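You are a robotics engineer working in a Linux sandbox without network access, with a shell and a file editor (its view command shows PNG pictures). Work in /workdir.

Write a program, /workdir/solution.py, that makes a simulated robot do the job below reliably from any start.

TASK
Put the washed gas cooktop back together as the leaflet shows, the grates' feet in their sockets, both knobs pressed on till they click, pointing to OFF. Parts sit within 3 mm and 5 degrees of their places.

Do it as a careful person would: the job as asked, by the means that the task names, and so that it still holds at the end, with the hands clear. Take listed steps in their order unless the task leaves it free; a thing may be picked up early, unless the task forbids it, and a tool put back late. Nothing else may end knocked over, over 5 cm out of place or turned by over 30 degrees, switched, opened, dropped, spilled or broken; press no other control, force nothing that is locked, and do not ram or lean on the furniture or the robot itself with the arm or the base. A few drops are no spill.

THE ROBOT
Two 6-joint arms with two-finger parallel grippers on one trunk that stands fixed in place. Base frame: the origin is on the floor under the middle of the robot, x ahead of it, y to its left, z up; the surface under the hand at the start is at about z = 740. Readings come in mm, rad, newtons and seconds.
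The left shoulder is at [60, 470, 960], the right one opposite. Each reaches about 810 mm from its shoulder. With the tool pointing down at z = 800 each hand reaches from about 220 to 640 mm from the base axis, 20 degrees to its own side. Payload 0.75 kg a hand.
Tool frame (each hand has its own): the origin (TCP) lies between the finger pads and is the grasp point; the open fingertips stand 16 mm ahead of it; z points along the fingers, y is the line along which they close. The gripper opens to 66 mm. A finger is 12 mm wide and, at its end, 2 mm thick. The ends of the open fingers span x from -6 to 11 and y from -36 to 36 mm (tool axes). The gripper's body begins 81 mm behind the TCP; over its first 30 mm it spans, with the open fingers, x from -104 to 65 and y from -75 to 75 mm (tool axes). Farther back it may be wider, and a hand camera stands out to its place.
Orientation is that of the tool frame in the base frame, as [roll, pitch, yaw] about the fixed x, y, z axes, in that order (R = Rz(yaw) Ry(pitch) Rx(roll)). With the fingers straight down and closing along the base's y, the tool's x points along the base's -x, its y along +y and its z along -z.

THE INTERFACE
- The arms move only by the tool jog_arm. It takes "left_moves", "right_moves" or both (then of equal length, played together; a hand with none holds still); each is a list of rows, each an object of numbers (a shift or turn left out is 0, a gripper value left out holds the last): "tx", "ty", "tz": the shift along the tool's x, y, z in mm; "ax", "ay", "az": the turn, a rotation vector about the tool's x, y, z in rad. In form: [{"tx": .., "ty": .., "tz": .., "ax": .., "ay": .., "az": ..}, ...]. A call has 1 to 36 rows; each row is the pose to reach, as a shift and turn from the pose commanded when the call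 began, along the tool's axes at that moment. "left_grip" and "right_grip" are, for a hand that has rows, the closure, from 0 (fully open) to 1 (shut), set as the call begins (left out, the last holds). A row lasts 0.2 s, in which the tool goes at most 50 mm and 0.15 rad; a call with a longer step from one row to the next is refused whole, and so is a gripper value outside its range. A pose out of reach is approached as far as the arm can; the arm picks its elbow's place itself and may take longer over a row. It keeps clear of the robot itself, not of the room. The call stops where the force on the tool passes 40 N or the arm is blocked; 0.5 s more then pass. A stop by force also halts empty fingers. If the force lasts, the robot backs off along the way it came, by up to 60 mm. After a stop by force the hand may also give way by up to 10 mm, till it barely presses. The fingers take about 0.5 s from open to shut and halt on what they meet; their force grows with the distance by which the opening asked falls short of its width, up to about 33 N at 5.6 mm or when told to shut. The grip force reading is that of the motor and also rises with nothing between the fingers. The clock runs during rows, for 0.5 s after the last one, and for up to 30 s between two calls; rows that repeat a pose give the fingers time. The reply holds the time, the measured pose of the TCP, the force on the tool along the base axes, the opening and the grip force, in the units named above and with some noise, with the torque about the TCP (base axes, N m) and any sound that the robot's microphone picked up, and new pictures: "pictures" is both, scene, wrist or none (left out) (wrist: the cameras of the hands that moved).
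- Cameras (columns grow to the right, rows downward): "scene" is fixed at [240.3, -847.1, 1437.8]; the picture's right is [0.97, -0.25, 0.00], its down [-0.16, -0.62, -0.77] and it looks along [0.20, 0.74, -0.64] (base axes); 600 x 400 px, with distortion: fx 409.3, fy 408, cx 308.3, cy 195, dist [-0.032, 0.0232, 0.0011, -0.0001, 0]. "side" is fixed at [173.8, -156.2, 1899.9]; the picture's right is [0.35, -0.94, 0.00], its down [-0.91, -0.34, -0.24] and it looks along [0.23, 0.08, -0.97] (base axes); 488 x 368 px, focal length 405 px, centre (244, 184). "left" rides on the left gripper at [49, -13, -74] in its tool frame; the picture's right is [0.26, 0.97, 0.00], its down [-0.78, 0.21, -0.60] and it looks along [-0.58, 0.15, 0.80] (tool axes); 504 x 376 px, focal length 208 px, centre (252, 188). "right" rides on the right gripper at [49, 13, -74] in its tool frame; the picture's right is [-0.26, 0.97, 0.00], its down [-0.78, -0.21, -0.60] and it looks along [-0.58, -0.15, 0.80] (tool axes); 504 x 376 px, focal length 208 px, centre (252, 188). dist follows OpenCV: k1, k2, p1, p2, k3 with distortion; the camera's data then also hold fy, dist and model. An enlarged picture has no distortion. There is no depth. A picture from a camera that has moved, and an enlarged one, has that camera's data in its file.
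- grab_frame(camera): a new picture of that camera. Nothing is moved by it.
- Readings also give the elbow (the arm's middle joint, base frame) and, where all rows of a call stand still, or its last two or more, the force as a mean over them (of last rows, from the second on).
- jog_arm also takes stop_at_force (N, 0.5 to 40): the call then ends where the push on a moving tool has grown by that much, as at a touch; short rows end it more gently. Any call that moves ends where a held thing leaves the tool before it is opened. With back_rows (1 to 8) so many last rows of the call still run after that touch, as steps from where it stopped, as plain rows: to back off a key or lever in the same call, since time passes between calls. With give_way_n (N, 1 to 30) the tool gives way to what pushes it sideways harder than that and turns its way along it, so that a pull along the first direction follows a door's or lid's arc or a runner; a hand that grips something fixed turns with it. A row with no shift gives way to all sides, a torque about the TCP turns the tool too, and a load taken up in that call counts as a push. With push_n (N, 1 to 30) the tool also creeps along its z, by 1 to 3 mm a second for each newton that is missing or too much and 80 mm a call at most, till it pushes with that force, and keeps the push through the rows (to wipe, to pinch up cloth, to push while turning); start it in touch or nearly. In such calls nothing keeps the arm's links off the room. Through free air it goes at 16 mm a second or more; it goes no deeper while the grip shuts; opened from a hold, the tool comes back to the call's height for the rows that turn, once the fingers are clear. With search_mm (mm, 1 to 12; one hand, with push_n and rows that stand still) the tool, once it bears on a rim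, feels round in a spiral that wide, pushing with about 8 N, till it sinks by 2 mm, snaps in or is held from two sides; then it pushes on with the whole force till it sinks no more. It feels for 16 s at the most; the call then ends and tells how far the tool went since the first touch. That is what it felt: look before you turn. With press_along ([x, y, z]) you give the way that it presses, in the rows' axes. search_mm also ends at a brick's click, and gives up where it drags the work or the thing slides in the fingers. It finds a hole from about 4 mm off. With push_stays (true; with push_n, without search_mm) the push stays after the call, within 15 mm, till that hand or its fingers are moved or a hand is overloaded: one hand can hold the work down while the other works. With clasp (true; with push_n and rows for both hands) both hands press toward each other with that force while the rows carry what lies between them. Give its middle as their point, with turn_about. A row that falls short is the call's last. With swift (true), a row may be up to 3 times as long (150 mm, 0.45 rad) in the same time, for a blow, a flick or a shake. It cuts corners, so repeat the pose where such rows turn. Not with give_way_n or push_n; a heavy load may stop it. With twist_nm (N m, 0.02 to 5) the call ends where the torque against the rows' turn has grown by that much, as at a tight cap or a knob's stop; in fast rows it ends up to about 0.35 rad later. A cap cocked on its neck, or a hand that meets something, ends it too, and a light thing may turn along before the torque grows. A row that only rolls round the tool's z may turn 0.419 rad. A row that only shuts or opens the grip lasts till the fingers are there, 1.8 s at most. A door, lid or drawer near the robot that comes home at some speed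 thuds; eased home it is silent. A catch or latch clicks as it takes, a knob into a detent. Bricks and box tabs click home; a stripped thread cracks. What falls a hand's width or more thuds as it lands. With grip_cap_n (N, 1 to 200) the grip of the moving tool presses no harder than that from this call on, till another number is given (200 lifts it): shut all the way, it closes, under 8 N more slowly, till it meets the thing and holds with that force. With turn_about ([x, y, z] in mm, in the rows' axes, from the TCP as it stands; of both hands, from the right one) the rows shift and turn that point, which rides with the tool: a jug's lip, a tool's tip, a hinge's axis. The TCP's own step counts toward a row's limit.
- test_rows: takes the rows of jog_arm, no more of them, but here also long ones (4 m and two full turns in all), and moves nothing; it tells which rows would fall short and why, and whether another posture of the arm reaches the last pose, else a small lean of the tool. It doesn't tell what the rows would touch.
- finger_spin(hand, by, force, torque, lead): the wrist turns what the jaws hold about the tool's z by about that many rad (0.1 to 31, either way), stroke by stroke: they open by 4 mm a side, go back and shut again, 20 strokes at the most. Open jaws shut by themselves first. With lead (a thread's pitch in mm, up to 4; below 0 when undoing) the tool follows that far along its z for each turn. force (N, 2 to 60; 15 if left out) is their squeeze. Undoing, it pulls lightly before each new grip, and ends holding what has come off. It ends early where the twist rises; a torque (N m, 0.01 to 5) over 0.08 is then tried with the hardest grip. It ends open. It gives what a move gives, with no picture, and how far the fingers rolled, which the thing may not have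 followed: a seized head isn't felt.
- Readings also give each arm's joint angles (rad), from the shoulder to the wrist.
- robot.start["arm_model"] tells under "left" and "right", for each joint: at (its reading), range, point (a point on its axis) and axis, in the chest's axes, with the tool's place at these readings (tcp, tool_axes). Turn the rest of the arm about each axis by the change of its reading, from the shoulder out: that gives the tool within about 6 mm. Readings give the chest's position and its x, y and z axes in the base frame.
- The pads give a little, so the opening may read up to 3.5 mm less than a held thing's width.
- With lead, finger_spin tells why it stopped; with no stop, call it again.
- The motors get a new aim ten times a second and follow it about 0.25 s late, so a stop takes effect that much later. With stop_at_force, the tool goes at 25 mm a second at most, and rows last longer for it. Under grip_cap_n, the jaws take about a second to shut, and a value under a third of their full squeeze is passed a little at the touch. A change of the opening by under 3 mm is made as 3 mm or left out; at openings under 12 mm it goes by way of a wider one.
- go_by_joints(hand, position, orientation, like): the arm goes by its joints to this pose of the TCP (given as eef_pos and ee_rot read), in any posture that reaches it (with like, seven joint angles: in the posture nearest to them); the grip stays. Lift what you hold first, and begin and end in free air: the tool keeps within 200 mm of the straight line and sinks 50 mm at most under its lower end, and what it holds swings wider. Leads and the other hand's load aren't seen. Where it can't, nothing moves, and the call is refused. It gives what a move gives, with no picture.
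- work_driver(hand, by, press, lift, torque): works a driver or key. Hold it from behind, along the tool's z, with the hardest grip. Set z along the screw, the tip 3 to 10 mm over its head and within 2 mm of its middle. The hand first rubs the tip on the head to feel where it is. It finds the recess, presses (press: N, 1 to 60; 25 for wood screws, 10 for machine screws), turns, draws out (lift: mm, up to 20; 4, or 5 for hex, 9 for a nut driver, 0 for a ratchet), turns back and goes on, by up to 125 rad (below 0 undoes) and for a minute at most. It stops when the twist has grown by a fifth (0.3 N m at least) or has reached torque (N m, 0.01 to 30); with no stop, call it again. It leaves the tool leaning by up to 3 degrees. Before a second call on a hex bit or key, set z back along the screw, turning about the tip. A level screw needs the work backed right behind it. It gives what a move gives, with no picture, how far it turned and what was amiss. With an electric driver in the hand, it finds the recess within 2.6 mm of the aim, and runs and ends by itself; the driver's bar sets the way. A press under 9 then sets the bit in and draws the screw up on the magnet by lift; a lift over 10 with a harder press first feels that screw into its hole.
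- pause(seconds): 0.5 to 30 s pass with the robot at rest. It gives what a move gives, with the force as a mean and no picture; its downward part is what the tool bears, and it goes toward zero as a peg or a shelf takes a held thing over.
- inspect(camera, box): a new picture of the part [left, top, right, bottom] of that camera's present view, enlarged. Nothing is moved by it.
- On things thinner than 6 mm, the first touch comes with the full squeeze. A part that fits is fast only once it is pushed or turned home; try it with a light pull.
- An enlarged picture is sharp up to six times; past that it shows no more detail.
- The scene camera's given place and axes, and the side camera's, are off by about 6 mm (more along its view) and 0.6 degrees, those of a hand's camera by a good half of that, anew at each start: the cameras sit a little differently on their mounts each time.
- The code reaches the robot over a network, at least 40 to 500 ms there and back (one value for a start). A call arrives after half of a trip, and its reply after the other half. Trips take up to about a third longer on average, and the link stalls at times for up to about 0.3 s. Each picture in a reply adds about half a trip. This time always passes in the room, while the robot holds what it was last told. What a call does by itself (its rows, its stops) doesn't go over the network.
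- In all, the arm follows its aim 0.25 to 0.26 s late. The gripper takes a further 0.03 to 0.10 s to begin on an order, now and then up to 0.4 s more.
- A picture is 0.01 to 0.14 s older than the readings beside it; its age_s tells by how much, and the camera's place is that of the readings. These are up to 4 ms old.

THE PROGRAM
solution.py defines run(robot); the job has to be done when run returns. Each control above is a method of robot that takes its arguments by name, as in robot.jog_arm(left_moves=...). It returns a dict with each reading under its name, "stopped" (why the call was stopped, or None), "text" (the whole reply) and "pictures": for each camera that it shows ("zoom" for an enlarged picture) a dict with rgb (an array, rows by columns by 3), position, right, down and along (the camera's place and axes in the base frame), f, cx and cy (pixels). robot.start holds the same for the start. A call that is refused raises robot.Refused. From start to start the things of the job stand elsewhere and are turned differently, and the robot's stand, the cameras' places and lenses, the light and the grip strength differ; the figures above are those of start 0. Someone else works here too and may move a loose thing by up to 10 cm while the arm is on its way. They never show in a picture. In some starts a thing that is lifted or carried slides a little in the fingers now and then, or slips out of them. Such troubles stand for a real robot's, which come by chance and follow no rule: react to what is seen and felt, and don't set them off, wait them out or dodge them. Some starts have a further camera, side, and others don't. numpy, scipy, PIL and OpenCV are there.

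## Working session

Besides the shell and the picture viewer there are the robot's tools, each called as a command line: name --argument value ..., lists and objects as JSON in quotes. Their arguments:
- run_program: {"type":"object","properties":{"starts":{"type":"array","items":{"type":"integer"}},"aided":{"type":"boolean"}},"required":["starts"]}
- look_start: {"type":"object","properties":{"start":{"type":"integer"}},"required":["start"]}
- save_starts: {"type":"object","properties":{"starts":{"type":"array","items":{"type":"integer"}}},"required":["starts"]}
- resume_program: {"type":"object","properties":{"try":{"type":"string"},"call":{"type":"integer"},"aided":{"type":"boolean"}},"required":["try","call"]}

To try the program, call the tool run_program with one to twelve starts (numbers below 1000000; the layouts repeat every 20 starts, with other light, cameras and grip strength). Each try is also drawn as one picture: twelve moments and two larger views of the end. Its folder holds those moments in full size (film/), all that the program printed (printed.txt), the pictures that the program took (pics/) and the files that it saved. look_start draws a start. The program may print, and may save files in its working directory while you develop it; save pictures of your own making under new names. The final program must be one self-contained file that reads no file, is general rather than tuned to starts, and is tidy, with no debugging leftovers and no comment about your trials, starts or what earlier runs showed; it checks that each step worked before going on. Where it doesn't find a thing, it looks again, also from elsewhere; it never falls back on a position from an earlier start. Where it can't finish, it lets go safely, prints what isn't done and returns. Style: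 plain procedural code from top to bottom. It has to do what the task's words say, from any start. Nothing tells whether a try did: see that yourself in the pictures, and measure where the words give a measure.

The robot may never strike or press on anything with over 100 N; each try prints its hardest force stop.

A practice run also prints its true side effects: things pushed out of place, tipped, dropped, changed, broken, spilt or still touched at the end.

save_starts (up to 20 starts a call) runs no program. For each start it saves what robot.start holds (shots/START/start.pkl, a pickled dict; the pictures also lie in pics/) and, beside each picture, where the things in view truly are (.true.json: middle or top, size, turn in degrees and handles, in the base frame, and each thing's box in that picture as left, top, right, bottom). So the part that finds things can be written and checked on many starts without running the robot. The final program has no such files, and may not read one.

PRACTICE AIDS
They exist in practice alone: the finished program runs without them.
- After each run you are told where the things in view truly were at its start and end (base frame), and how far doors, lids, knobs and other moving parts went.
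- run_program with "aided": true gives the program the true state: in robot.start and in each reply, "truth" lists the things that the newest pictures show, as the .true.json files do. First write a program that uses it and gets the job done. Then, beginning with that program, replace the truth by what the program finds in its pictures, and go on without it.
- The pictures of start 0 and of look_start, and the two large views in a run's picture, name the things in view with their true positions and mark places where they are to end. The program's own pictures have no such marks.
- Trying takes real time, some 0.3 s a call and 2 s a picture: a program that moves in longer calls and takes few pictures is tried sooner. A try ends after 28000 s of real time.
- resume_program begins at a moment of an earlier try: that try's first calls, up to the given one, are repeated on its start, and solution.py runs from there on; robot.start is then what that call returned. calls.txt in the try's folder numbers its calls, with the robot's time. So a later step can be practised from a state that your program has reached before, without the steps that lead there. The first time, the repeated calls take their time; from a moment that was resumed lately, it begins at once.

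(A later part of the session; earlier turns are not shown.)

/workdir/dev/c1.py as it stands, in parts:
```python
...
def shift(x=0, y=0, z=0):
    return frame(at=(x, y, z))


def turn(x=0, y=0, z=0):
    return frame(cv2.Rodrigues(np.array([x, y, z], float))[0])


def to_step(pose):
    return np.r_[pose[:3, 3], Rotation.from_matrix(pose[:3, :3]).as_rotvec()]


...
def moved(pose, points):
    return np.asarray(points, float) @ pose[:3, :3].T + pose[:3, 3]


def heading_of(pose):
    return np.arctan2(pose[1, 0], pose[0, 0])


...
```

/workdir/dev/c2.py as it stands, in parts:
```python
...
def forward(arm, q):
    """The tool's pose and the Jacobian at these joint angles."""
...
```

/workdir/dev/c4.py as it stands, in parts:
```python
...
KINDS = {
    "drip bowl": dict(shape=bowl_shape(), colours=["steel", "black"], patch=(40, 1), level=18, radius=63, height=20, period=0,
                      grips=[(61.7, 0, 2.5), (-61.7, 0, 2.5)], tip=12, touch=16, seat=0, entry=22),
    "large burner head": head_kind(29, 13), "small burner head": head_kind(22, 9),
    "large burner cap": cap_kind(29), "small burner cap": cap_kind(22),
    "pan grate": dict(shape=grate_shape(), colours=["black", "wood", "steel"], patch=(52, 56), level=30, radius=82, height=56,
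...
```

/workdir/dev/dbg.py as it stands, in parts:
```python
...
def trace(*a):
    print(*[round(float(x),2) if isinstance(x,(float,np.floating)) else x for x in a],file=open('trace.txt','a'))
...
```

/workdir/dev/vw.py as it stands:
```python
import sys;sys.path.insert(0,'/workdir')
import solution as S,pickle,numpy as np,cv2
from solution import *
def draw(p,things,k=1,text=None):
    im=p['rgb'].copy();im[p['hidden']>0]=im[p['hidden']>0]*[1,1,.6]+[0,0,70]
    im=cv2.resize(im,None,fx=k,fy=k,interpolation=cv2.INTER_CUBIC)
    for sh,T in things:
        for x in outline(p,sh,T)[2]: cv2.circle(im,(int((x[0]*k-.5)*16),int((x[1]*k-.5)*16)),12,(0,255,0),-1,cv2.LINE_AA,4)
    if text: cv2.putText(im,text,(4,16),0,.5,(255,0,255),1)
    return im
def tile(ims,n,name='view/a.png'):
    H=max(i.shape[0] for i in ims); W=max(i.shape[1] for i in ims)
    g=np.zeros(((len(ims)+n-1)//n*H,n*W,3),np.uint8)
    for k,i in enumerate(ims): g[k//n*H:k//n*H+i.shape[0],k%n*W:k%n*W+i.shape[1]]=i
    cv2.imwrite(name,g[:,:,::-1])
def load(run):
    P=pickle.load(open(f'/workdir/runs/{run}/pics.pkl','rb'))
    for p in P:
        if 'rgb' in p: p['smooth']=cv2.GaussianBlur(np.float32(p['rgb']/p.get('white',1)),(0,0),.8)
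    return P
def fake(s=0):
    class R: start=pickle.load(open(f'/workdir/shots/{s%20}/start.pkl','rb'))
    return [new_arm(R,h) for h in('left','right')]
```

View /workdir/view/a.png

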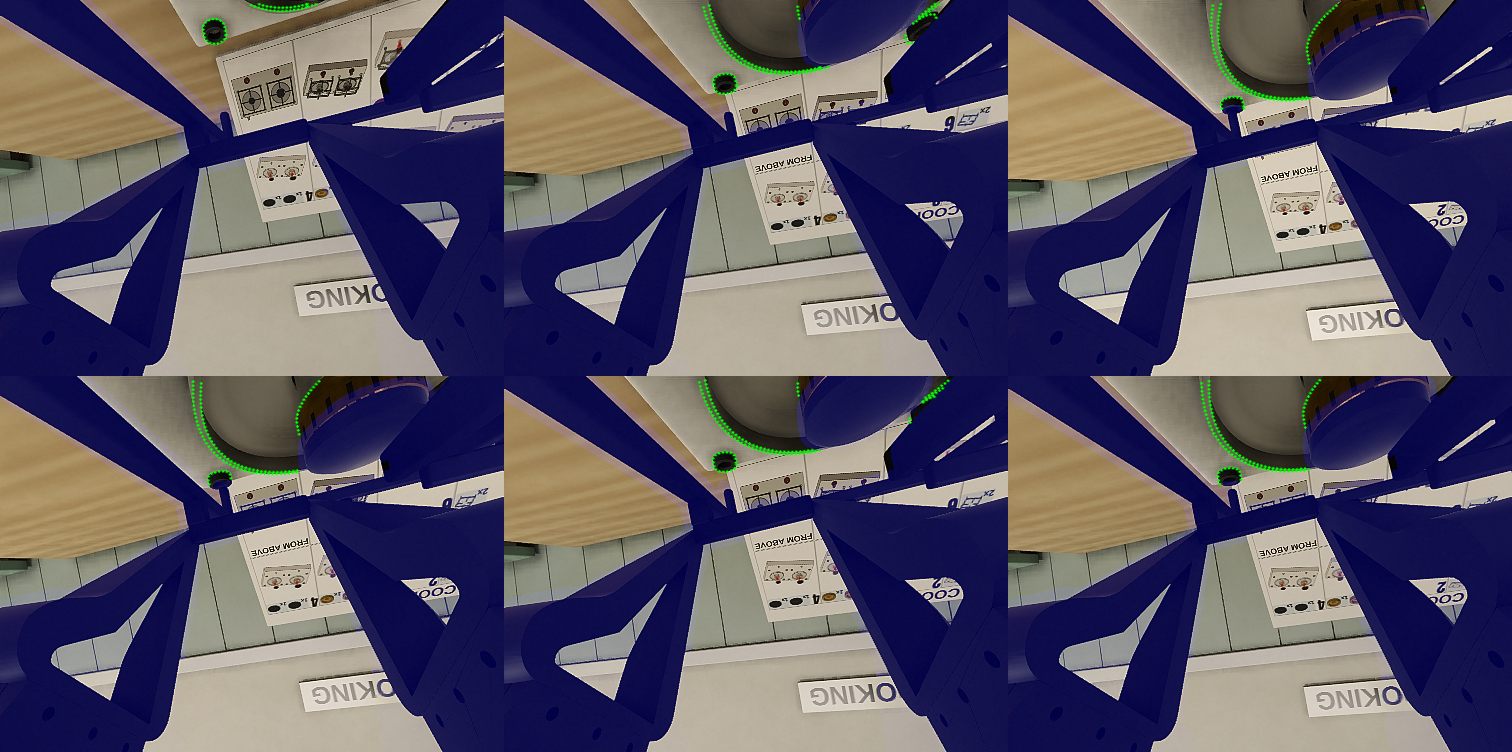

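```bash
cd /workdir && cat > dev/a24.py <<'EOF'
from vw import *
import sys
np.set_printoptions(precision=1,suppress=True,linewidth=200)
run=sys.argv[1]; t0,t1=map(float,sys.argv[2:4])
P=load(run); L=pickle.load(open(f'runs/{run}/log.pkl','rb')); arms=fake(int(run.split('start')[1]))
l=[x for x in open(f'runs/{run}/trace.txt') if x.startswith('calibrated')][0]
for a,s in zip(arms,l.split('[')[1:3]): a['offset']=np.radians([float(v) for v in s.split(']')[0].split()])
H=[p for p in P if p['tag']=='held']; T=[p for p in P if p['tag']=='top']
for e in L:
    if t0<e['t']<t1 and e['held']:
        a=arms[e['hand']=='right']; h=[x for x in H if x['t']<=e['t']][-1]; c=[x for x in T if x['t']<=e['t']][-1]['found']
        G=lambda q:forward(a,q+a['offset'])[0]@inv(forward(a,h['q']+a['offset'])[0])@h['found']
        g=G(e['q']); u=moved(inv(c),g[:3,3]); kind=KINDS[e['held']]
        place=shift(np.sign(u[0])*100,-97 if 'knob' in e['held'] else 30,kind['seat']); place=place@turn(z=np.round(heading_of(inv(c)@g)/(np.pi/2))*np.pi/2 if kind['period'] else heading_of(inv(c)@g))
        f=to_step(inv(c@place)@g); k=to_step(inv(c@place)@G(e['aim']))
        print(round(e['t']),f[:3],np.degrees(f[3:]),'aim',k[:3].round(),'lag',(1000*(e['q']-e['aim'])).round().astype(int),e['force'].round().astype(int),'L' if h['t']==e['t'] else '')
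EOF
python3 dev/a24.py 020_start26 900 1065
```

```text
904 [  66.4 -264.8  -17.2] [ -1.    0.9 -14.8] aim [  78. -259.   28.] lag [ 0 67  7  6 -7 -7] [  5   3 -11] L
909 [-4.  -5.1 74.6] [-1.2  1.4  0.1] aim [ 1. -1. 99.] lag [-1 20 20 12  1 -9] [ -9 -13  -6] L
912 [-2.3 -2.4 27.4] [-0.9  1.3  0. ] aim [ 2.  2. 47.] lag [ -3  24  -4  23  10 -25] [ 1  2 -3] L
915 [-4.  -1.5  8.6] [-0.9  1.1 -0. ] aim [ 1.  3. 31.] lag [ 0 25  6 17  7 -6] [ 2  5 -2] L
919 [-3.1 -0.6  7.9] [-0.9  0.6  0.3] aim [ 4.  4. 31.] lag [  3  26   4  18  11 -16] [-5 -7 -2] 
922 [ 0.6 -0.5  7.7] [ 0.  -0.  -0.2] aim [ 6.  4. 33.] lag [ 1 27 10 10  5  1] [-1 -1 -3] 
925 [ 0.4 -0.5  7.7] [-0.1  0.3  0. ] aim [ 6.  5. 34.] lag [-1 28 11 15  1 -4] [-2 -3 -3] 
929 [ 2.1 -0.4  7.2] [-0.  -0.2 -0.2] aim [ 5.  4. 24.] lag [-2 19  5 11  6 -3] [0 0 2] 
932 [2.5 0.2 7.4] [ 0.  -0.7  0.1] aim [ 4.  5. 20.] lag [-2 14  7 -2  2  2] [3 6 4] 
935 [2.4 0.2 7.4] [ 0.  -0.6  0.1] aim [ 2.  5. 16.] lag [-2 10  6 -8  1  1] [6 7 5] 
938 [2.4 0.2 7.4] [ 0.  -0.6  0.1] aim [ 0.  4. 12.] lag [ -3   6   4 -14   1   0] [1 2 7] 
942 [2.5 0.3 7.4] [ 0.1 -0.6  0.2] aim [-1.  4.  8.] lag [ -4   2   3 -20  -1   0] [1 4 9] 
945 [1.8 0.8 7.5] [ 0.2 -0.2  0. ] aim [-3.  4.  5.] lag [ -5   1  -8 -12   3 -11] [ 3  3 11] L
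946 [1.5 0.8 7.6] [ 0.2 -0.2  0.1] aim [ 5.  4. 18.] lag [ 0  3 18  1 -4  2] [ -7 -10   3] 
950 [-0.3 -1.6 10.1] [-1.7  0.9 -0.2] aim [ 4.  3. 31.] lag [ 0 20 13  9  0 -3] [ -8 -10  -2] 
953 [ 0.5 -2.9 18.5] [-2.6  1.2 -0.2] aim [ 6.  3. 43.] lag [ -2  25   9  18   5 -17] [-5 -6 -5] 
956 [ 1.5 -1.4 23.7] [-2.2  1.  -0.4] aim [ 6.  4. 49.] lag [ -3  26   8  19   5 -15] [-3 -5 -4] 
960 [ 2.3 -1.4 24.9] [-2.4  0.8 -0.4] aim [ 6.  4. 50.] lag [ -2  28   7  14   5 -14] [ 0  1 -3] 
963 [ 0.5 -1.6 22.1] [-2.4  1.2 -0.2] aim [ 6.  5. 51.] lag [-2 26 20 13 -1 -9] [-5 -7 -6] L
966 [-0.7  0.1 10.9] [-1.7  1.1 -0.1] aim [ 5.  6. 41.] lag [-1 29 20 10 -4 -5] [ 3  6 -3] L
970 [-0.3  1.   9.4] [-1.3  1.  -0.4] aim [ 6.  6. 37.] lag [ 1 31  8 13  6 -6] [ -7 -11  -3] 
973 [1.5 2.1 8.1] [-0.5  0.4 -0.5] aim [ 6.  6. 33.] lag [ 1 30  5  8  5  7] [0 0 0] 
976 [2.3 2.8 7.1] [-0.2  0.1 -0.6] aim [ 5.  5. 29.] lag [ 2 32 -1  1  4 23] [ 0 -1 -1] 
980 [2.1 2.7 7. ] [-0.2  0.2 -0.5] aim [ 4.  3. 25.] lag [ 2 30 -8  2  6 28] [5 7 2] 
983 [1.4 1.7 6.3] [-0.7 -0.   0.2] aim [ 3.  2. 21.] lag [ 2 21  4 -9 -4 34] [1 2 4] 
986 [0.9 1.3 6.2] [-0.8  0.3  0.3] aim [ 2.  1. 17.] lag [ 2 21 -9 -1  2 15] [ 9 14  5] 
989 [0.8 0.9 6.2] [-0.8 -0.1  0.7] aim [ 1.  0. 13.] lag [ 2 11  1 -8 -7  9] [4 6 6] 
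992 [0.5 1.5 7.4] [-0.   0.3  0.1] aim [ 1.  0. 10.] lag [  2  11 -11  -4   0 -10] [3 4 7] L
994 [0.5 1.5 7.5] [-0.   0.3  0.1] aim [ 3.  4. 18.] lag [ 1 10  7  1  2  0] [-5 -6  3] 
998 [-1.9 -1.  10.1] [-1.6  1.4 -0.1] aim [ 3.  3. 31.] lag [ 0 20 15  9 -3  1] [-6 -8 -3] 
1001 [-0.7 -2.7 18.6] [-2.6  1.4 -0.3] aim [ 4.  3. 44.] lag [ -1  25  12  13   6 -11] [ -7 -11  -4] 
1004 [ 0.8  0.2 23.5] [-2.1  0.2 -0. ] aim [ 6.  5. 49.] lag [ -1  25  14  14   1 -13] [-2 -3 -4] L
1008 [-1.4 -0.4 14.2] [-1.7  0.8 -0.5] aim [ 4.  6. 39.] lag [  1  27   7  13  11 -12] [-2 -4 -3] L
1011 [-3.   1.3  9.6] [-1.4  1.   0.1] aim [ 4.  6. 35.] lag [  2  27  10  14   6 -12] [ -8 -10  -4] 
1014 [-1.3  0.8  8.9] [-1.1  0.9 -0.3] aim [ 6.  5. 35.] lag [ 2 29  8 15  6 -8] [ 0  3 -2] 
1018 [-1.3  0.8  9.2] [-1.3  0.9 -0. ] aim [ 6.  5. 36.] lag [  1  29   7  19   5 -13] [-7 -7 -3] 
1021 [0.7 0.  9.9] [-1.3  0.5 -0.2] aim [ 6.  5. 36.] lag [  0  30   5  13   3 -10] [ 0  1 -3] 
1024 [0.4 0.1 9.4] [-1.2  0.4 -0.4] aim [ 4.  5. 35.] lag [ 0 29 11  3  0  5] [ -7 -12  -4] 
1027 [-0.5  0.8  8.8] [-0.8  0.8 -0.5] aim [ 3.  5. 35.] lag [-1 30 13  5 -2 14] [ 3  4 -1] 
1030 [-0.4  0.7  8.9] [-0.9  0.8 -0.6] aim [ 3.  5. 36.] lag [-1 31 11  4 -2 23] [ 5  7 -1] 
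1034 [-2.3 -0.6 10.8] [-2.4  1.   0.5] aim [ 2.  5. 36.] lag [ -1  30   4  13   7 -10] [-6 -8 -3] 
1037 [-2.2  1.3  9.4] [-1.2  1.1 -0.2] aim [ 3.  6. 35.] lag [ 0 31  3 18  7 -4] [ 4  6 -1] 
1040 [-0.6  1.6  7.6] [-0.8  0.6 -0.4] aim [ 4.  5. 35.] lag [-1 31 13  9 -4 18] [4 6 0] 
1043 [-0.4  2.1  7.2] [-0.5  0.5 -0.4] aim [ 4.  4. 31.] lag [ 0 29  7 10 -3 21] [ 2  2 -1] 
1046 [0.3 1.8 6.7] [-0.7  0.1 -0.2] aim [ 3.  3. 27.] lag [ 1 28  1  3  0 24] [4 6 1] 
1050 [-0.5  1.4  6.7] [-0.7  0.3 -0. ] aim [ 2.  2. 23.] lag [ 1 24 -2  7  1 17] [2 0 1] 
1053 [-0.1  1.3  6.4] [-0.8 -0.1  0. ] aim [ 1.  2. 19.] lag [ 2 22 -8  0  5 15] [-5 -6  3] 
1056 [-0.4  1.1  6.3] [-0.7 -0.3  0.5] aim [ 0.  1. 15.] lag [  3  12   4 -12  -5  18] [0 0 4] 
1059 [-1.   0.8  6.4] [-0.6 -0.   0.4] aim [-0.  0. 11.] lag [ 3 10 -4 -7  1  2] [-1 -2  4] 
1062 [-1.3  1.3  7.2] [0.  0.4 0.3] aim [-1.  0.  8.] lag [ 4  7 -9 -9  4 -6] [2 6 9] L
1064 [-1.4  1.4  7.3] [0.  0.4 0.4] aim [ 1.  4. 18.] lag [ 0  6 15  0 -4  2] [ -8 -10   2] 
```

```bash
cd /workdir && cat > dev/st.py <<'EOF'
import sys,glob,re,numpy as np
# per move: kind lean how | looks | n lowers | last at | placed
only=sys.argv[2] if len(sys.argv)>2 else None
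nums=lambda s:[float(x) for x in re.findall(r'-?\d+\.?\d*(?:e-?\d+)?',s)]
for r in sorted(glob.glob('runs/'+sys.argv[1]+'*')):
    M=[];m=None
    for l in open(r+'/trace.txt'):
        if re.match(r'(drip|large|small|pan|burner) ',l):
            w=l.split(' (')[0].split(); m=dict(name=' '.join(w[:-4]),side=w[-4][0],arm=w[-3][0],cost=float(w[-2]),lean=float(w[-1]),how=l.split(') ')[1].split(' t ')[0],t=nums(l)[-1],look=[],at=[],placed=[],held=[],top=[],press=[],tr=[],grip=None,lift=None);M.append(m)
        elif m:
            k=l.split()[0]
            if k in('look','at','placed','held','top','press'): m[k].append(nums(l))
            elif k in('grip','lift'): m[k]=nums(l)
            elif k in('TROUBLE','!') and 'snap' not in l: m['tr'].append(l.strip()[:70])
    for m in M:
        n=(len(m['at'])-1)//3; flags=[]
        if n>1: flags.append('tries %d'%n)
        if len(m['placed'])>1: flags.append('placed %s'%[p[0] for p in m['placed']])
        if m['look'] and min(x[0] for x in m['look'])<.7: flags.append('look %s'%[x[0] for x in m['look']])
        if m['held'] and min(max(x[:2]) for x in m['held'])<.55: flags.append('held %.2f'%min(max(x[:2]) for x in m['held']))
        if m['top'] and min(x[0] for x in m['top'])<.7: flags.append('top %.2f'%min(x[0] for x in m['top']))
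        if m['grip'] and np.linalg.norm(m['grip'][:3])>2: flags.append('grip %s'%m['grip'])
        if m['lift'] and m['lift'][0]<32: flags.append('lift %s'%m['lift'][0])
        if m['press'] and m['press'][-1][0]>33: flags.append('press %s'%m['press'][-1][0])
        if m['placed'] and (np.linalg.norm(m['placed'][-1][1:3])>2.3 or np.linalg.norm(m['placed'][-1][4:])>2.5): flags.append('off %s'%m['placed'][-1])
        flags+=m['tr']
        if (only and only in m['name']) or (not only and flags):
            print(r.split('start')[1],m['name'],m['side'],m['arm'],'c%.0f'%m['cost'],'l%.0f'%m['lean'],m['how'],'t%.0f'%m['t'],*([m['at'][-2:]] if only else []),*flags)
EOF
python3 dev/st.py 020; echo; python3 dev/st.py 020 grate | cut -c1-200
```

```text
23 drip bowl l l c1 l10 seat t112 top 0.60
23 drip bowl r r c1 l18 seat t202 top 0.00
23 large burner head l l c7 l46 seat t280 tries 2
24 drip bowl l l c0 l2 seat t111 top 0.62
24 drip bowl r r c3 l18 seat t194 top 0.00
26 drip bowl r r c7 l38 seat t222 look [0.68, 0.87, 0.88]
26 large burner head l r c10 l14 set down t316 grip [1.4, 0.3, 1.9, 56.6]
26 small burner cap r l c3 l26 seat t649 look [0.97, 0.03] TROUBLE the small burner cap is not where it was 659.2
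26 pan grate r r c14 l54 seat t867 tries 6 TROUBLE the pan grate does not go into its seat 1272.7 ! 1275 [] stopped in row 5 (right hand): the arm was blocked; the comm ! 1278 [] stopped in row 7 (right hand): the arm was blocked; the comm ! 1283 [] stopped in row 14 (right hand): the arm was blocked; the com
27 drip bowl r r c1 l14 seat t226 held 0.45
27 pan grate l l c3 l22 seat t778 look [1.0, 0.11] TROUBLE the pan grate is not where it was 793.4
28 drip bowl l l c0 l2 seat t183 top 0.68
28 large burner head l l c1 l22 seat t372 tries 2
30 drip bowl l l c2 l18 seat t132 top 0.00
30 small burner head r r c0 l18 seat t532 look [1.0, 0.07] TROUBLE the small burner head is not where it was 550.6
30 large burner cap l l c2 l30 seat t866 look [0.91, 0.88, 0.63]
30 burner knob r r c14 l18 set down t1404 top 0.00
31 drip bowl l l c2 l14 seat t144 top 0.00
31 small burner head r r c6 l42 seat t384 tries 2
32 drip bowl l l c0 l2 seat t125 top 0.62
33 drip bowl l l c1 l14 seat t123 top 0.00
33 drip bowl r r c0 l2 seat t199 top 0.64
34 drip bowl l l c2 l14 seat t149 top 0.00
35 drip bowl l l c0 l6 seat t153 top 0.64
38 drip bowl l l c1 l6 seat t123 top 0.61
38 drip bowl r r c2 l18 seat t226 top 0.00 grip [1.6, -0.2, 1.7, 2.2]

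23 pan grate l l c2 l26 seat t710 [[-0.2, -0.8, 11.2, -0.3, 0.1, 0.2, 2.9, -1.2, -2.9], [-0.4, -0.1, 0.1, -0.1, 0.0, -0.1, -6.1, 2.9, -2.3]]
23 pan grate r r c4 l34 seat t796 [[-1.0, 1.2, 12.2, 0.4, 0.2, -0.2, -0.5, 0.2, -1.6], [0.3, 1.1, 0.3, 0.0, 0.1, 0.3, -5.8, -3.1, -3.5]]
24 pan grate l l c0 l10 seat t680 [[-0.6, -0.2, 12.7, 0.3, 0.5, -0.2, -0.4, 0.7, -2.7], [-0.2, 1.2, 0.6, 0.1, 0.3, 0.1, 1.7, -1.4, -3.5]]
24 pan grate r r c2 l22 seat t755 [[-0.5, 0.2, 12.9, 0.3, 0.5, -0.2, -0.6, 0.9, -3.5], [-0.1, -0.1, 0.2, 0.4, 0.2, -0.0, 0.0, -1.3, -2.7]]
26 pan grate l l c10 l18 pull t744 []
26 pan grate l l c0 l14 seat t802 [[-1.4, -0.5, 12.6, 0.2, 0.4, -0.2, 1.9, -0.6, -1.5], [0.8, -0.4, -0.3, 0.0, -0.1, -0.0, 1.2, 0.1, 0.3]]
26 pan grate r r c14 l54 seat t867 [[0.6, 1.4, 16.3, -1.4, 1.2, -0.2, 4.9, 5.9, -3.8], [1.7, 1.5, 7.7, -0.0, 0.4, 0.5, 8.4, 10.5, 8.0]] tries 6 TROUBLE the pan grate does not go into its seat 1272.7 !
27 pan grate l l c3 l22 seat t778 [] look [1.0, 0.11] TROUBLE the pan grate is not where it was 793.4
27 pan grate l l c3 l22 seat t802 [[-7.6, -1.1, 11.0, -1.4, 0.2, 0.1, -4.6, 4.4, -6.4], [-0.3, 0.8, -0.9, -0.2, 0.2, -0.1, 8.9, -6.3, 3.6]]
27 pan grate r r c10 l18 pull t892 []
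27 pan grate r r c1 l22 seat t947 [[-0.1, 0.5, 13.3, -0.3, 0.4, 0.1, 0.0, -0.1, -3.4], [-0.9, 0.1, 1.2, -0.3, 0.7, -0.1, -7.5, -5.2, -5.7]]
28 pan grate l l c0 l10 seat t814 [[0.2, 0.8, 10.9, 0.4, 0.3, -0.0, 2.1, -0.9, -3.3], [-0.6, 0.1, -0.6, 0.1, 0.1, -0.2, -5.8, 3.5, -3.2]]
28 pan grate r r c10 l18 pull t888 []
28 pan grate r r c0 l18 seat t924 [[-0.8, -0.3, 8.1, -0.4, 0.6, -0.2, 2.1, 1.0, -3.6], [0.5, 0.7, -0.4, -0.0, 0.1, -0.3, 1.4, 1.8, 2.5]]
30 pan grate l l c56 l42 pull t1041 []
30 pan grate l l c11 l22 pull t1088 []
30 pan grate l l c2 l30 seat t1138 [[-0.2, 0.2, 10.7, 0.1, 0.3, 0.1, -4.1, 4.0, -4.1], [-0.9, -0.4, 0.3, 0.1, 0.2, 0.0, -3.5, 4.0, -2.8]]
30 pan grate r r c2 l30 seat t1199 [[0.5, 0.8, 13.8, -0.1, 0.3, 0.1, -2.9, -1.6, -4.4], [0.7, 0.1, -0.4, -0.2, 0.1, 0.1, -8.3, -6.9, -2.3]]
31 pan grate l l c1 l22 seat t688 [[-0.1, 0.7, 12.6, 0.2, 0.2, -0.0, 1.2, 0.2, -1.7], [-0.9, 0.1, 0.0, 0.3, 0.2, -0.0, -2.6, 2.5, -2.7]]
31 pan grate r r c1 l22 seat t756 [[-0.7, 0.5, 13.8, 0.0, 0.1, 0.1, -0.9, -0.1, -3.3], [-0.1, 0.2, 0.8, -0.0, 0.0, 0.2, 0.0, 0.8, -1.5]]
32 pan grate l l c0 l10 seat t770 [[-0.8, 0.3, 14.5, 0.3, 0.5, -0.1, 0.2, -0.2, -2.2], [-0.6, 0.5, 0.0, 0.1, 0.3, -0.1, -1.3, 2.1, -2.9]]
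32 pan grate r r c0 l14 seat t870 [[-0.6, -0.9, 13.1, -0.2, 0.4, 0.0, 0.9, 1.7, -1.8], [-0.4, 0.1, 1.6, -0.0, 0.1, -0.2, 1.7, 0.6, -2.6]]
33 pan grate l l c1 l18 seat t777 [[-0.9, 1.6, 11.1, 0.6, 0.4, 0.0, 0.0, 0.7, -3.8], [-0.8, 0.5, 0.6, 0.3, 0.3, -0.1, -2.7, 2.2, -2.5]]
33 pan grate r r c0 l10 seat t856 [[0.6, 0.4, 14.2, -0.1, 0.4, -0.2, 1.3, 0.6, -2.1], [-0.5, 0.0, 1.4, -0.0, 0.2, -0.1, -3.0, -2.0, -3.5]]
34 pan grate l l c1 l22 seat t688 [[-0.8, 0.8, 12.5, 0.4, 0.3, 0.2, 2.8, -2.7, -2.8], [-0.9, -0.1, 0.3, 0.2, 0.3, -0.1, 1.7, -0.7, -1.5]]
34 pan grate r r c11 l14 pull t769 []
34 pan grate r r c2 l26 seat t813 [[0.8, -2.2, 12.3, -0.5, 0.6, -0.4, -2.1, -0.8, -3.4], [1.4, 0.2, -0.3, -0.3, 0.2, 0.0, 4.2, 3.7, 0.3]]
35 pan grate l l c0 l14 seat t632 [[-1.4, 0.4, 13.6, 0.1, 0.3, 0.0, -0.1, 0.0, -3.2], [-0.2, 0.4, -0.2, 0.1, -0.0, 0.1, -2.5, 1.3, -0.9]]
35 pan grate r r c0 l14 seat t718 [[-1.0, -1.0, 11.6, -0.6, 0.7, -0.1, 0.5, 1.1, -2.6], [-0.5, -0.1, 0.5, -0.4, 0.3, 0.1, -3.1, -2.0, -3.4]]
38 pan grate l l c39 l26 pull t808 []
38 pan grate l l c2 l30 seat t852 [[-0.4, 1.0, 11.8, 0.0, 0.1, -0.1, -0.7, 0.7, -3.1], [-0.1, -0.1, -0.4, 0.1, -0.2, 0.1, -1.9, 1.1, -1.9]]
38 pan grate r r c3 l34 seat t944 [[-1.5, -0.6, 13.5, -0.2, 0.4, 0.1, 0.4, 0.2, -2.0], [-0.0, 0.3, 1.1, -0.1, -0.2, 0.1, 0.4, 0.1, -2.4]]
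```

```bash
cd /workdir && for a in "23 large.burner.head.left" "28 large.burner.head.left" "31 small.burner.head.right"; do set -- $a; grep -v -e seen -e held runs/020_start$1/trace.txt | grep -A26 "^$2" | grep -e " at " -e placed -e " top " -e ^large -e ^small | cut -c1-100| head -17; done; python3 dev/a24.py 020_start23 305 345
```

```text
large burner head left left 7.26 46.0 (0, 0, 58) seat t 280.1
    top 1.0 1.0 61 [0.4 0.3 0.3] [ 0. -0.  0.]
  at [-2.3  3.  84.3] [0.3 0.4 0.1] [-5.7  5.5 -1.4]
    top 1.0 1.0 49 [ 0.1 -0.3  0. ] [ 0.  -0.1 -0. ]
  at [-0.   1.3 42.6] [-0.3  0.1  0.5] [ 2.1 -0.4  1.1]
    top 1.0 1.0 34 [-0.   0.2  0.1] [ 0.1 -0.2  0.1]
  at [-0.   1.  15.8] [0.2 0.  0.1] [-1.8  1.4  0.5]
    top 1.0 1.0 29 [0.  0.2 0.1] [ 0.1 -0.   0.1]
  at [2.  0.1 7.9] [-0.2 -0.4  0.1] [ 6.4 -1.8  6. ]
    top 1.0 1.0 38 [ 0.   0.1 -0.5] [ 0.1  0.1 -0.2]
  at [-5.8  4.1 43.9] [ 2.  -9.8 -0.4] [ 0.  -0.1 -6.2]
    top 0.98 1.0 31 [-1.2 -0.1  0.5] [-0.1 -0.2 -0.2]
  at [ 0.8  0.7 16.9] [-0.6 -0.3 -0.1] [-4.   2.7 -0.6]
    top 0.99 1.0 18 [-0.2  0.1 -0.1] [-0.2 -0.2 -0.3]
  at [ 0.4 -0.4  0.2] [-0.3 -0.1  0.3] [ 0.4 -0.6  0.2]
    top 1.0 1.0 57 [ 0.9  0.  -0.4] [ 0.1  0.  -0.1]
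  placed 1.0 [-0.4 -0.  -1.3] [ 0.1 -0.1 -0. ]
large burner head left left 0.78 22.0 (0, 0, 58) seat t 371.8
    top 1.0 1.0 55 [0.1 0.1 0.2] [ 0.  0. -0.]
  at [-2.4 -1.8 84.9] [ 0.3  0.8 -0. ] [-8.5  5.4 -4. ]
    top 1.0 1.0 79 [ 0. -0. -0.] [ 0.  0. -0.]
  at [ 1.  -1.1 42. ] [ 0.2  0.3 -0.4] [ 1.1 -1.1  1.1]
    top 1.0 1.0 97 [ 0.1 -0.1  0. ] [ 0.  -0.1 -0. ]
  at [-0.1  1.  15.6] [ 0.2 -0.  -0. ] [ 2.4 -1.6  0.3]
    top 0.99 0.99 91 [ 0.2  0.1 -0.2] [ 0.2  0.  -0.1]
  at [ 2.3 -0.1 10.1] [-0.3 -0.4 -0.2] [ 0.9 -0.2  9.1]
    top 0.99 1.0 101 [-0.4  0.1  0.5] [-0.2  0.1  0.3]
  at [-3.8 -0.4 31.9] [-0.5  0.9 -0.1] [-0.8  0.5 -6.7]
    top 0.98 1.0 102 [ 0.2 -0.2 -0.3] [0. 0. 0.]
  at [-0.4  0.2 16.5] [ 0.2  0.5 -0.3] [ 1.1 -0.5 -0.8]
    top 0.99 1.0 82 [ 0.1 -0.  -0.1] [ 0.1 -0.1 -0. ]
  at [ 0.3  0.1 -0.6] [-0.1  0.1 -0.1] [-1.1  1.7  2.8]
    top 1.0 1.0 89 [0.  0.3 0.2] [0.  0.1 0.1]
  placed 0.84 [ 1.2  0.3 -2.5] [-0.5  0.5 -0. ]
small burner head right right 5.99 42.0 (0, 0, 44) seat t 384.3
    top 0.97 0.97 62 [-0.2  0.5  0.3] [-0.  0.  0.]
  at [-4.2 -0.8 87.7] [-0.4  0.4  0.2] [-6.1 -5.6 -1.9]
    top 0.97 1.0 47 [ 0.   0.2 -0.1] [-0.   0.1 -0. ]
  at [-1.1  0.8 45.3] [-0.1 -0.1 -0.1] [1.1 0.8 0.9]
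    top 0.98 1.0 31 [0.2 0.  0.1] [0.1 0.1 0. ]
  at [-0.8 -0.4 18.6] [0.1 0.  0. ] [0.1 0.2 1.4]
    top 0.98 1.0 24 [ 0.1 -0.  -0. ] [0.2 0.1 0. ]
  at [ 0.8 -0.3 10.8] [-0.  -0.6  0.3] [-7.3 -4.4  9.3]
    top 1.0 1.0 42 [-0.1 -0.1 -0.1] [ 0.  -0.1 -0. ]
  at [-3.1 -2.6 34.1] [-0.7  0.5  0.3] [ 0.2  0.4 -5.9]
    top 1.0 1.0 29 [-0.1 -0.   0. ] [-0.1 -0.   0. ]
  at [ 0.2  0.4 17.9] [ 0.1 -0.1 -0. ] [-1.1 -2.8 -0.1]
    top 1.0 0.0 10 [ 0.1 -0.  -0.1] [0. 0. 0.]
  at [-0.3 -0.4  1.7] [-0.1 -0.   0. ] [-0.8  0.   1.4]
    top 1.0 1.0 57 [ 0.2 -0.2  0.1] [ 0.1 -0.   0. ]
  placed 1.0 [ 0.3 -0.5 -1.3] [0. 0. 0.]
325 [ -92.9 -193.3  -25.6] [ 0.1  0.3 -0. ] aim [ -82. -196.   21.] lag [  1  59  15  -2 -13  -3] [  3 -10  -7] L
330 [-2.5  2.3 84.5] [ 0.4  0.4 -0. ] aim [ 1. -2. 98.] lag [ 0 10 20  3 -1 -6] [-6  6 -1] L
332 [-0.1  0.5 42.8] [-0.2  0.1  0. ] aim [ 2. -2. 51.] lag [ 0 10  2 -7  6  0] [2 0 1] L
335 [-1.  -0.1 31.2] [ 0.2  0.3 -0. ] aim [ 2. -3. 40.] lag [  1  11   4 -12   5  10] [0 0 0] 
338 [-0.6 -1.2 22.1] [-0.3  0.1  0. ] aim [ 2. -3. 30.] lag [  1   8   6 -13  -1   8] [0 0 0] 
342 [-0.2  0.5 16. ] [ 0.3  0.  -0. ] aim [ 3. -2. 26.] lag [ 0 12  6 -6  2  3] [-2  1  0] L
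345 [-0.4  0.2 14.6] [ 0.3  0.2 -0. ] aim [ 3. -3. 25.] lag [  1  13   4 -12   6  11] [-3  4 -1] 
```

```bash
cd /workdir && wc -l dev/c*.py dev/dbg.py && cat build.sh && ls runs | tail -20
```

```text
   71 dev/c1.py
  239 dev/c2.py
  350 dev/c3.py
  218 dev/c4.py
  395 dev/c5.py
   12 dev/cook.py
   34 dev/dbg.py
 1319 total
cd /workdir; cat dev/c1.py dev/c2.py dev/c3.py dev/c4.py dev/c5.py dev/dbg.py $* > solution.py
018_start10
018_start19
018_start2
018_start5
018_start9
019_start10
019_start22
019_start38
020_start23
020_start24
020_start26
020_start27
020_start28
020_start30
020_start31
020_start32
020_start33
020_start34
020_start35
020_start38
```

```bash
cd /workdir && cat dev/c1*.py dev/c2*.py
```

```text
"""Puts the washed two-burner gas cooktop back together, in the leaflet's order.

Both arms first calibrate themselves on the cooktop with their hand cameras. Each
part is then found, gripped, measured in the fingers, steered onto its place and
checked there. Lengths are in mm, angles in rad, poses are 4 x 4 matrices.
"""
from contextlib import suppress
from itertools import product

import cv2
import numpy as np
from numpy.linalg import inv, norm
from scipy.ndimage import map_coordinates
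from scipy.optimize import least_squares
from scipy.spatial.transform import Rotation


class Trouble(Exception):
    """A step did not work."""


# ---------------------------------------------------------------- poses


def frame(rot=np.eye(3), at=(0, 0, 0)):
    pose = np.eye(4)
    pose[:3, :3], pose[:3, 3] = rot, at
    return pose


def shift(x=0, y=0, z=0):
    return frame(at=(x, y, z))


def turn(x=0, y=0, z=0):
    return frame(cv2.Rodrigues(np.array([x, y, z], float))[0])


def to_step(pose):
    return np.r_[pose[:3, 3], Rotation.from_matrix(pose[:3, :3]).as_rotvec()]


def nudged(pose, step):
    """The pose shifted and turned in place, along the base axes."""
    return frame(turn(*step[3:])[:3, :3] @ pose[:3, :3], pose[:3, 3] + step[:3])


def gap(a, b):
    """The step, along the base axes, that leads from pose b to pose a."""
    return to_step(frame(a[:3, :3] @ b[:3, :3].T, a[:3, 3] - b[:3, 3]))


def moved(pose, points):
    return np.asarray(points, float) @ pose[:3, :3].T + pose[:3, 3]


def heading_of(pose):
    return np.arctan2(pose[1, 0], pose[0, 0])


def lean_of(pose):
    return np.arccos(np.clip(pose[2, 2], -1, 1))


def tool_at(at, heading, lean):
    """The tool pointing down, leaning forward along the heading, its camera behind."""
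    return shift(*at) @ turn(z=heading) @ turn(y=np.pi - lean)


def wrap(angle, period=2 * np.pi):
    return (angle + period / 2) % period - period / 2


# ---------------------------------------------------------------- arms

JOINTS = [0, 1, 3, 4, 5, 6]
AXES = (2, 1, 1, 2, 1, 2)
WAIST, SHOULDER, ELBOW, TWIST, WRIST, ROLL = range(6)
ROW_KEYS = ("tx", "ty", "tz", "ax", "ay", "az")
OPEN = 66.0
STRETCH = 596.0
SAG = np.array([0, 0.010, 0.006, 0, 0, 0])
STIFFNESS = np.array([165, 280, 370, 60, 120, 20]) * 1000


def new_arm(robot, name):
    """An arm's record. Its joint angles are counted so that both arms are alike."""
    model, side = robot.start["arm_model"][name], 1 if name == "left" else -1
    chain = np.array([model["point"][1], model["point"][3], model["point"][5], model["tcp"]])
    upper, forearm, hand = norm(np.diff(chain, axis=0), axis=1)
    crook = np.arccos((chain[1, 2] - chain[0, 2]) / upper) - model["at"][1]
    lens = np.array([[0.256 * side, 0.9667, 0], [-0.7759, 0.2055 * side, -0.5964],
                     [-0.5765, 0.1527 * side, 0.8027]])
    mount = frame(Rotation.from_matrix(lens.T).as_matrix(), (48.7, -12.9 * side, -73.7))
    arm = dict(
        robot=robot, name=name, side=side, links=(0, upper, forearm, 0, hand, 0),
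        shoulder=chain[0] + [0, 0, round(robot.start["chest position"][2], -1)],
        signs=np.array([-side, 1, 1, -side, 1, -side]), zero=np.array([0, crook, -crook, 0, 0, 0]),
        told_mount=mount, mount=mount, white=np.ones(3), offset=np.zeros(6), held=None, anchored=False)
    limits = np.array(model["range"])[JOINTS].T + arm["zero"]
    arm["lowest"], arm["highest"] = limits[0] + 0.03, limits[1] - 0.03
    arm["lowest"][ELBOW] = 0.12
    read(arm, robot.start)
    arm["aim"] = arm["q"].copy()
    return arm


def forward(arm, q):
    """The tool's pose and the Jacobian at these joint angles."""
    pose, axes, points = shift(*arm["shoulder"]), [], []
    for axis, angle, length in zip(AXES, q, arm["links"]):
        axes.append(pose[:3, axis])
        points.append(pose[:3, 3])
        pose = pose @ turn(*np.eye(3)[axis] * angle) @ shift(z=length)
    return pose, np.vstack([np.cross(axes, pose[:3, 3] - points).T, np.transpose(axes)])


def joints_for(arm, pose):
    """The joint angles for a pose, elbow up and wrist bent down; a stretched arm if it is too far."""
    _, upper, forearm, _, hand, _ = arm["links"]
    wrist = pose[:3, 3] - hand * pose[:3, 2] - arm["shoulder"]
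    waist = np.arctan2(wrist[1], wrist[0])
    elbow = np.arccos(np.clip((wrist @ wrist - upper ** 2 - forearm ** 2) / (2 * upper * forearm), -1, 1))
    shoulder = (np.arctan2(norm(wrist[:2]), wrist[2])
                - np.arctan2(forearm * np.sin(elbow), upper + forearm * np.cos(elbow)))
    rest = ((turn(z=waist) @ turn(y=shoulder + elbow)).T @ pose)[:3, :3]
    return np.array([waist, shoulder, elbow, np.arctan2(rest[1, 2], rest[0, 2]), lean_of(rest),
                     np.arctan2(rest[2, 1], -rest[2, 0])])


def strain(arm, pose, margin=0.25):
    """How awkward a pose is for the arm; infinite where it is within a margin of not working there."""
    q = joints_for(arm, pose)
    spare = np.r_[2 * (q - arm["lowest"]), 2.5 * (arm["highest"] - q), q[ELBOW] - 0.05, q[WRIST], 1.95 - abs(q[TWIST])]
    if spare.min() < margin:
        return np.inf
    return ((max(0, 0.9 - q[ELBOW]) / 0.3) ** 2 + (max(0, 0.7 - q[WRIST]) / 0.3) ** 2 + (q[ROLL] / 1.6) ** 4
            + (max(0, abs(q[TWIST]) - 0.5) / 0.7) ** 2)


def note_pose(arm, told, q):
    """Keeps the joint angles near q that give the pose which the robot tells."""
    scale = np.array([1, 1, 1, 200, 200, 200])
    for _ in range(2):
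        now, jac = forward(arm, q)
        jac = jac * scale[:, None]
        q = q + np.linalg.solve(jac.T @ jac + 900 * np.eye(6), jac.T @ (gap(told, now) * scale))
    arm["q"] = q


def read(arm, reply):
    name = arm["name"]
    told = frame(Rotation.from_euler("xyz", reply[name + "_ee_rot"]).as_matrix(), reply[name + "_eef_pos"])
    note_pose(arm, told, np.array(reply[name + "_joint angles"])[JOINTS] * arm["signs"] + arm["zero"])
    arm["opening"] = reply[name + "_opening"]
    arm["force"] = np.array(reply[name + "_wrist_force"])
    return reply


def tool_pose(arm):
    """Where the tool truly is, by the calibration."""
    return forward(arm, arm["q"] + arm["offset"])[0]


def anchor(arm):
    """In free air: gives the arm an absolute aim, so that later rows count from a known pose."""
    pose = forward(arm, arm["aim"])[0]
    like = np.insert((arm["aim"] - arm["zero"]) * arm["signs"], 2, 0)
    with suppress(arm["robot"].Refused):
        read(arm, arm["robot"].go_by_joints(
            hand=arm["name"], position=pose[:3, 3].tolist(), like=like.tolist(),
            orientation=Rotation.from_matrix(pose[:3, :3]).as_euler("xyz").tolist()))
        arm["anchored"] = True


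def send(arm, aims, grip=None, **options):
    """Plays these joint aims, one a row, and returns the last reply."""
    name = arm["name"]
    if grip is not None:
        options[name + "_grip"] = float(grip)
    for first in range(0, len(aims), 36):
        part = np.clip(aims[first:first + 36], arm["lowest"], arm["highest"])
        back = inv(forward(arm, arm["aim"])[0])
        rows = [dict(zip(ROW_KEYS, to_step(back @ forward(arm, q)[0]).tolist())) for q in part]
        reply = read(arm, arm["robot"].jog_arm(**{name + "_moves": rows}, **options))
        arm["aim"] = (arm["q"] if reply["stopped"] else part[-1]).copy()
        arm["anchored"] = arm["anchored"] and not reply["stopped"]
        logged(arm, part[-1], reply)
        if arm["held"] and arm["opening"] < arm["empty"]:
            raise Trouble("the %s has slipped out of the fingers" % arm["held"]["name"])
        if reply["stopped"]:
            break
    return reply


def steps_between(arm, first, last, pace):
    """Joint aims from first to last, at most pace mm a row."""
    probes = [forward(arm, first + (last - first) * k / 2)[0] for k in range(3)]
    steps = np.array([gap(a, b) for a, b in zip(probes, probes[1:])])
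    rows = 2 * max(norm(steps[:, :3], axis=1).max() / pace, norm(steps[:, 3:], axis=1).max() / 0.13)
    return list(np.linspace(first, last, int(rows) + 2)[1:])


def drive(arm, path, pace=40, **options):
    """Goes through these true joint angles, leading the shoulder by what its friction costs."""
    aims, shoulder, aim = [], arm["q"][SHOULDER], arm["aim"]
    for goal in path:
        goal = goal - arm["offset"]
        new = goal - SAG
        if goal[SHOULDER] < shoulder:
            new[SHOULDER] -= 0.018 + 0.018 * np.sin(goal[SHOULDER])
        aims += steps_between(arm, aim, new, pace)
        shoulder, aim = goal[SHOULDER], new
    return send(arm, aims + aims[-1:], **options)


def to_polar(arm, pose):
    """A pose as the wrist's bearing, radius and height and the tool's heading, roll and lean."""
    wrist = pose[:3, 3] - arm["links"][WRIST] * pose[:3, 2] - arm["shoulder"]
    bearing = np.arctan2(wrist[1], wrist[0])
    upright = turn(z=-bearing) @ pose @ turn(y=np.pi)
    return np.r_[bearing, norm(wrist[:2]), wrist[2], Rotation.from_matrix(upright[:3, :3]).as_euler("ZXY")]


def from_polar(arm, polar):
    rot = Rotation.from_euler("ZXY", polar[3:]).as_matrix()
    return (shift(*arm["shoulder"]) @ turn(z=polar[0]) @ frame(rot, (polar[1], 0, polar[2]))
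            @ turn(y=np.pi) @ shift(z=arm["links"][WRIST]))


def glide(arm, *goals, pace=20, **options):
    """Takes the tool through these poses, swinging about the shoulder."""
    last, path = to_polar(arm, tool_pose(arm)), []
    for goal in goals:
        polar = to_polar(arm, goal)
        count = int(norm((polar - last) * [last[1] + 100, 1, 1, 180, 180, 180]) / pace) + 1
        path += [joints_for(arm, from_polar(arm, p)) for p in np.linspace(last, polar, count + 1)[1:]]
        last = polar
    return drive(arm, path, pace=min(45, pace + 20), **options)


def raised(arm, pose, height, radius=STRETCH):
    """The pose lifted, and drawn in towards the shoulder as far as that needs."""
    polar = to_polar(arm, shift(z=height) @ pose)
    polar[1] = min(polar[1], radius, np.sqrt(max(0, STRETCH ** 2 - polar[2] ** 2)))
    return from_polar(arm, polar)


def drawn_in(arm, pose):
    """The pose as near to the shoulder as is handy for swinging round."""
    poses = (raised(arm, pose, 0, radius) for radius in range(440, 561, 20))
    return next((near for near in poses if strain(arm, near) < np.inf), pose)


def miss(arm, goal, point):
    return gap(goal @ shift(*point), tool_pose(arm) @ shift(*point))


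def steer(arm, error, point, **options):
    """Makes one small step of a point of the tool.

    The shoulder, which sticks hard, is only ever lowered. Rocking the wrist a
    little makes the arm take up steps that are otherwise too small for it.
    """
    now, jac = forward(arm, arm["q"] + arm["offset"])
    jac[:3] += np.cross(jac[3:].T, now[:3, :3] @ point).T
    scale, damping = np.array([1, 1, 1, 60, 60, 150]), np.array([5.0, 25, 25, 3, 3, 3])
    jac *= scale[:, None]
    error = error / max(1, norm(error[:3]) / 15, norm(error[3:]) / 0.06)
    step = np.linalg.solve(jac.T @ jac + np.diag(damping ** 2), jac.T @ (error * scale))
    if step[SHOULDER] < 0:
        damping[SHOULDER] = 1e5
        step = np.linalg.solve(jac.T @ jac + np.diag(damping ** 2), jac.T @ (error * scale))
    aim = np.clip(arm["aim"] + step, arm["q"] - 0.08, arm["q"] + 0.06)
    if step[SHOULDER] > 0.001:
        aim[SHOULDER] = max(aim[SHOULDER], arm["q"][SHOULDER] + step[SHOULDER] - 0.02)
    rocking = [aim + 0.006 * np.eye(6)[ROLL], aim] * 5
    return send(arm, steps_between(arm, arm["aim"], aim, 12) + rocking + [aim], **options)


def settle(arm, goal, point=(0, 0, 0), within=0.7, height=1.0, tries=10):
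    """Works a point of the tool down onto its place in the goal pose. Returns what is left."""
    for _ in range(tries):
        error = miss(arm, goal, point)
        if norm(error[:2]) < within and abs(error[2]) < height and abs(error[5]) < 0.008:
            break
        steer(arm, error * 0.75, point)
    return miss(arm, goal, point)


def descend(arm, goal, point=(0, 0, 0), step=10):
    """Lowers the tool towards a pose, correcting its course at each step. Tells if nothing bore it up."""
    stalls, error = 0, miss(arm, goal, point)
    while error[2] < -step / 3:
        down, before = min(-error[2], step), error[2]
        steer(arm, np.r_[0.7 * error[:2], -down, 0.7 * error[3:]], point)
        error = miss(arm, goal, point)
        stalls = stalls + 1 if error[2] - before < 0.4 * down else 0
        if stalls > 6 or stalls and arm["force"][2] > 9:
            return False
    return True


def relax(arm):
    """Ends any push: aims the arm at where it is."""
    return send(arm, steps_between(arm, arm["aim"], arm["q"] - SAG, 12) + [arm["q"] - SAG])


def set_grip(arm, opening, rows=4, **options):
    return send(arm, [arm["aim"]] * rows, grip=1 - opening / OPEN, **options)
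```

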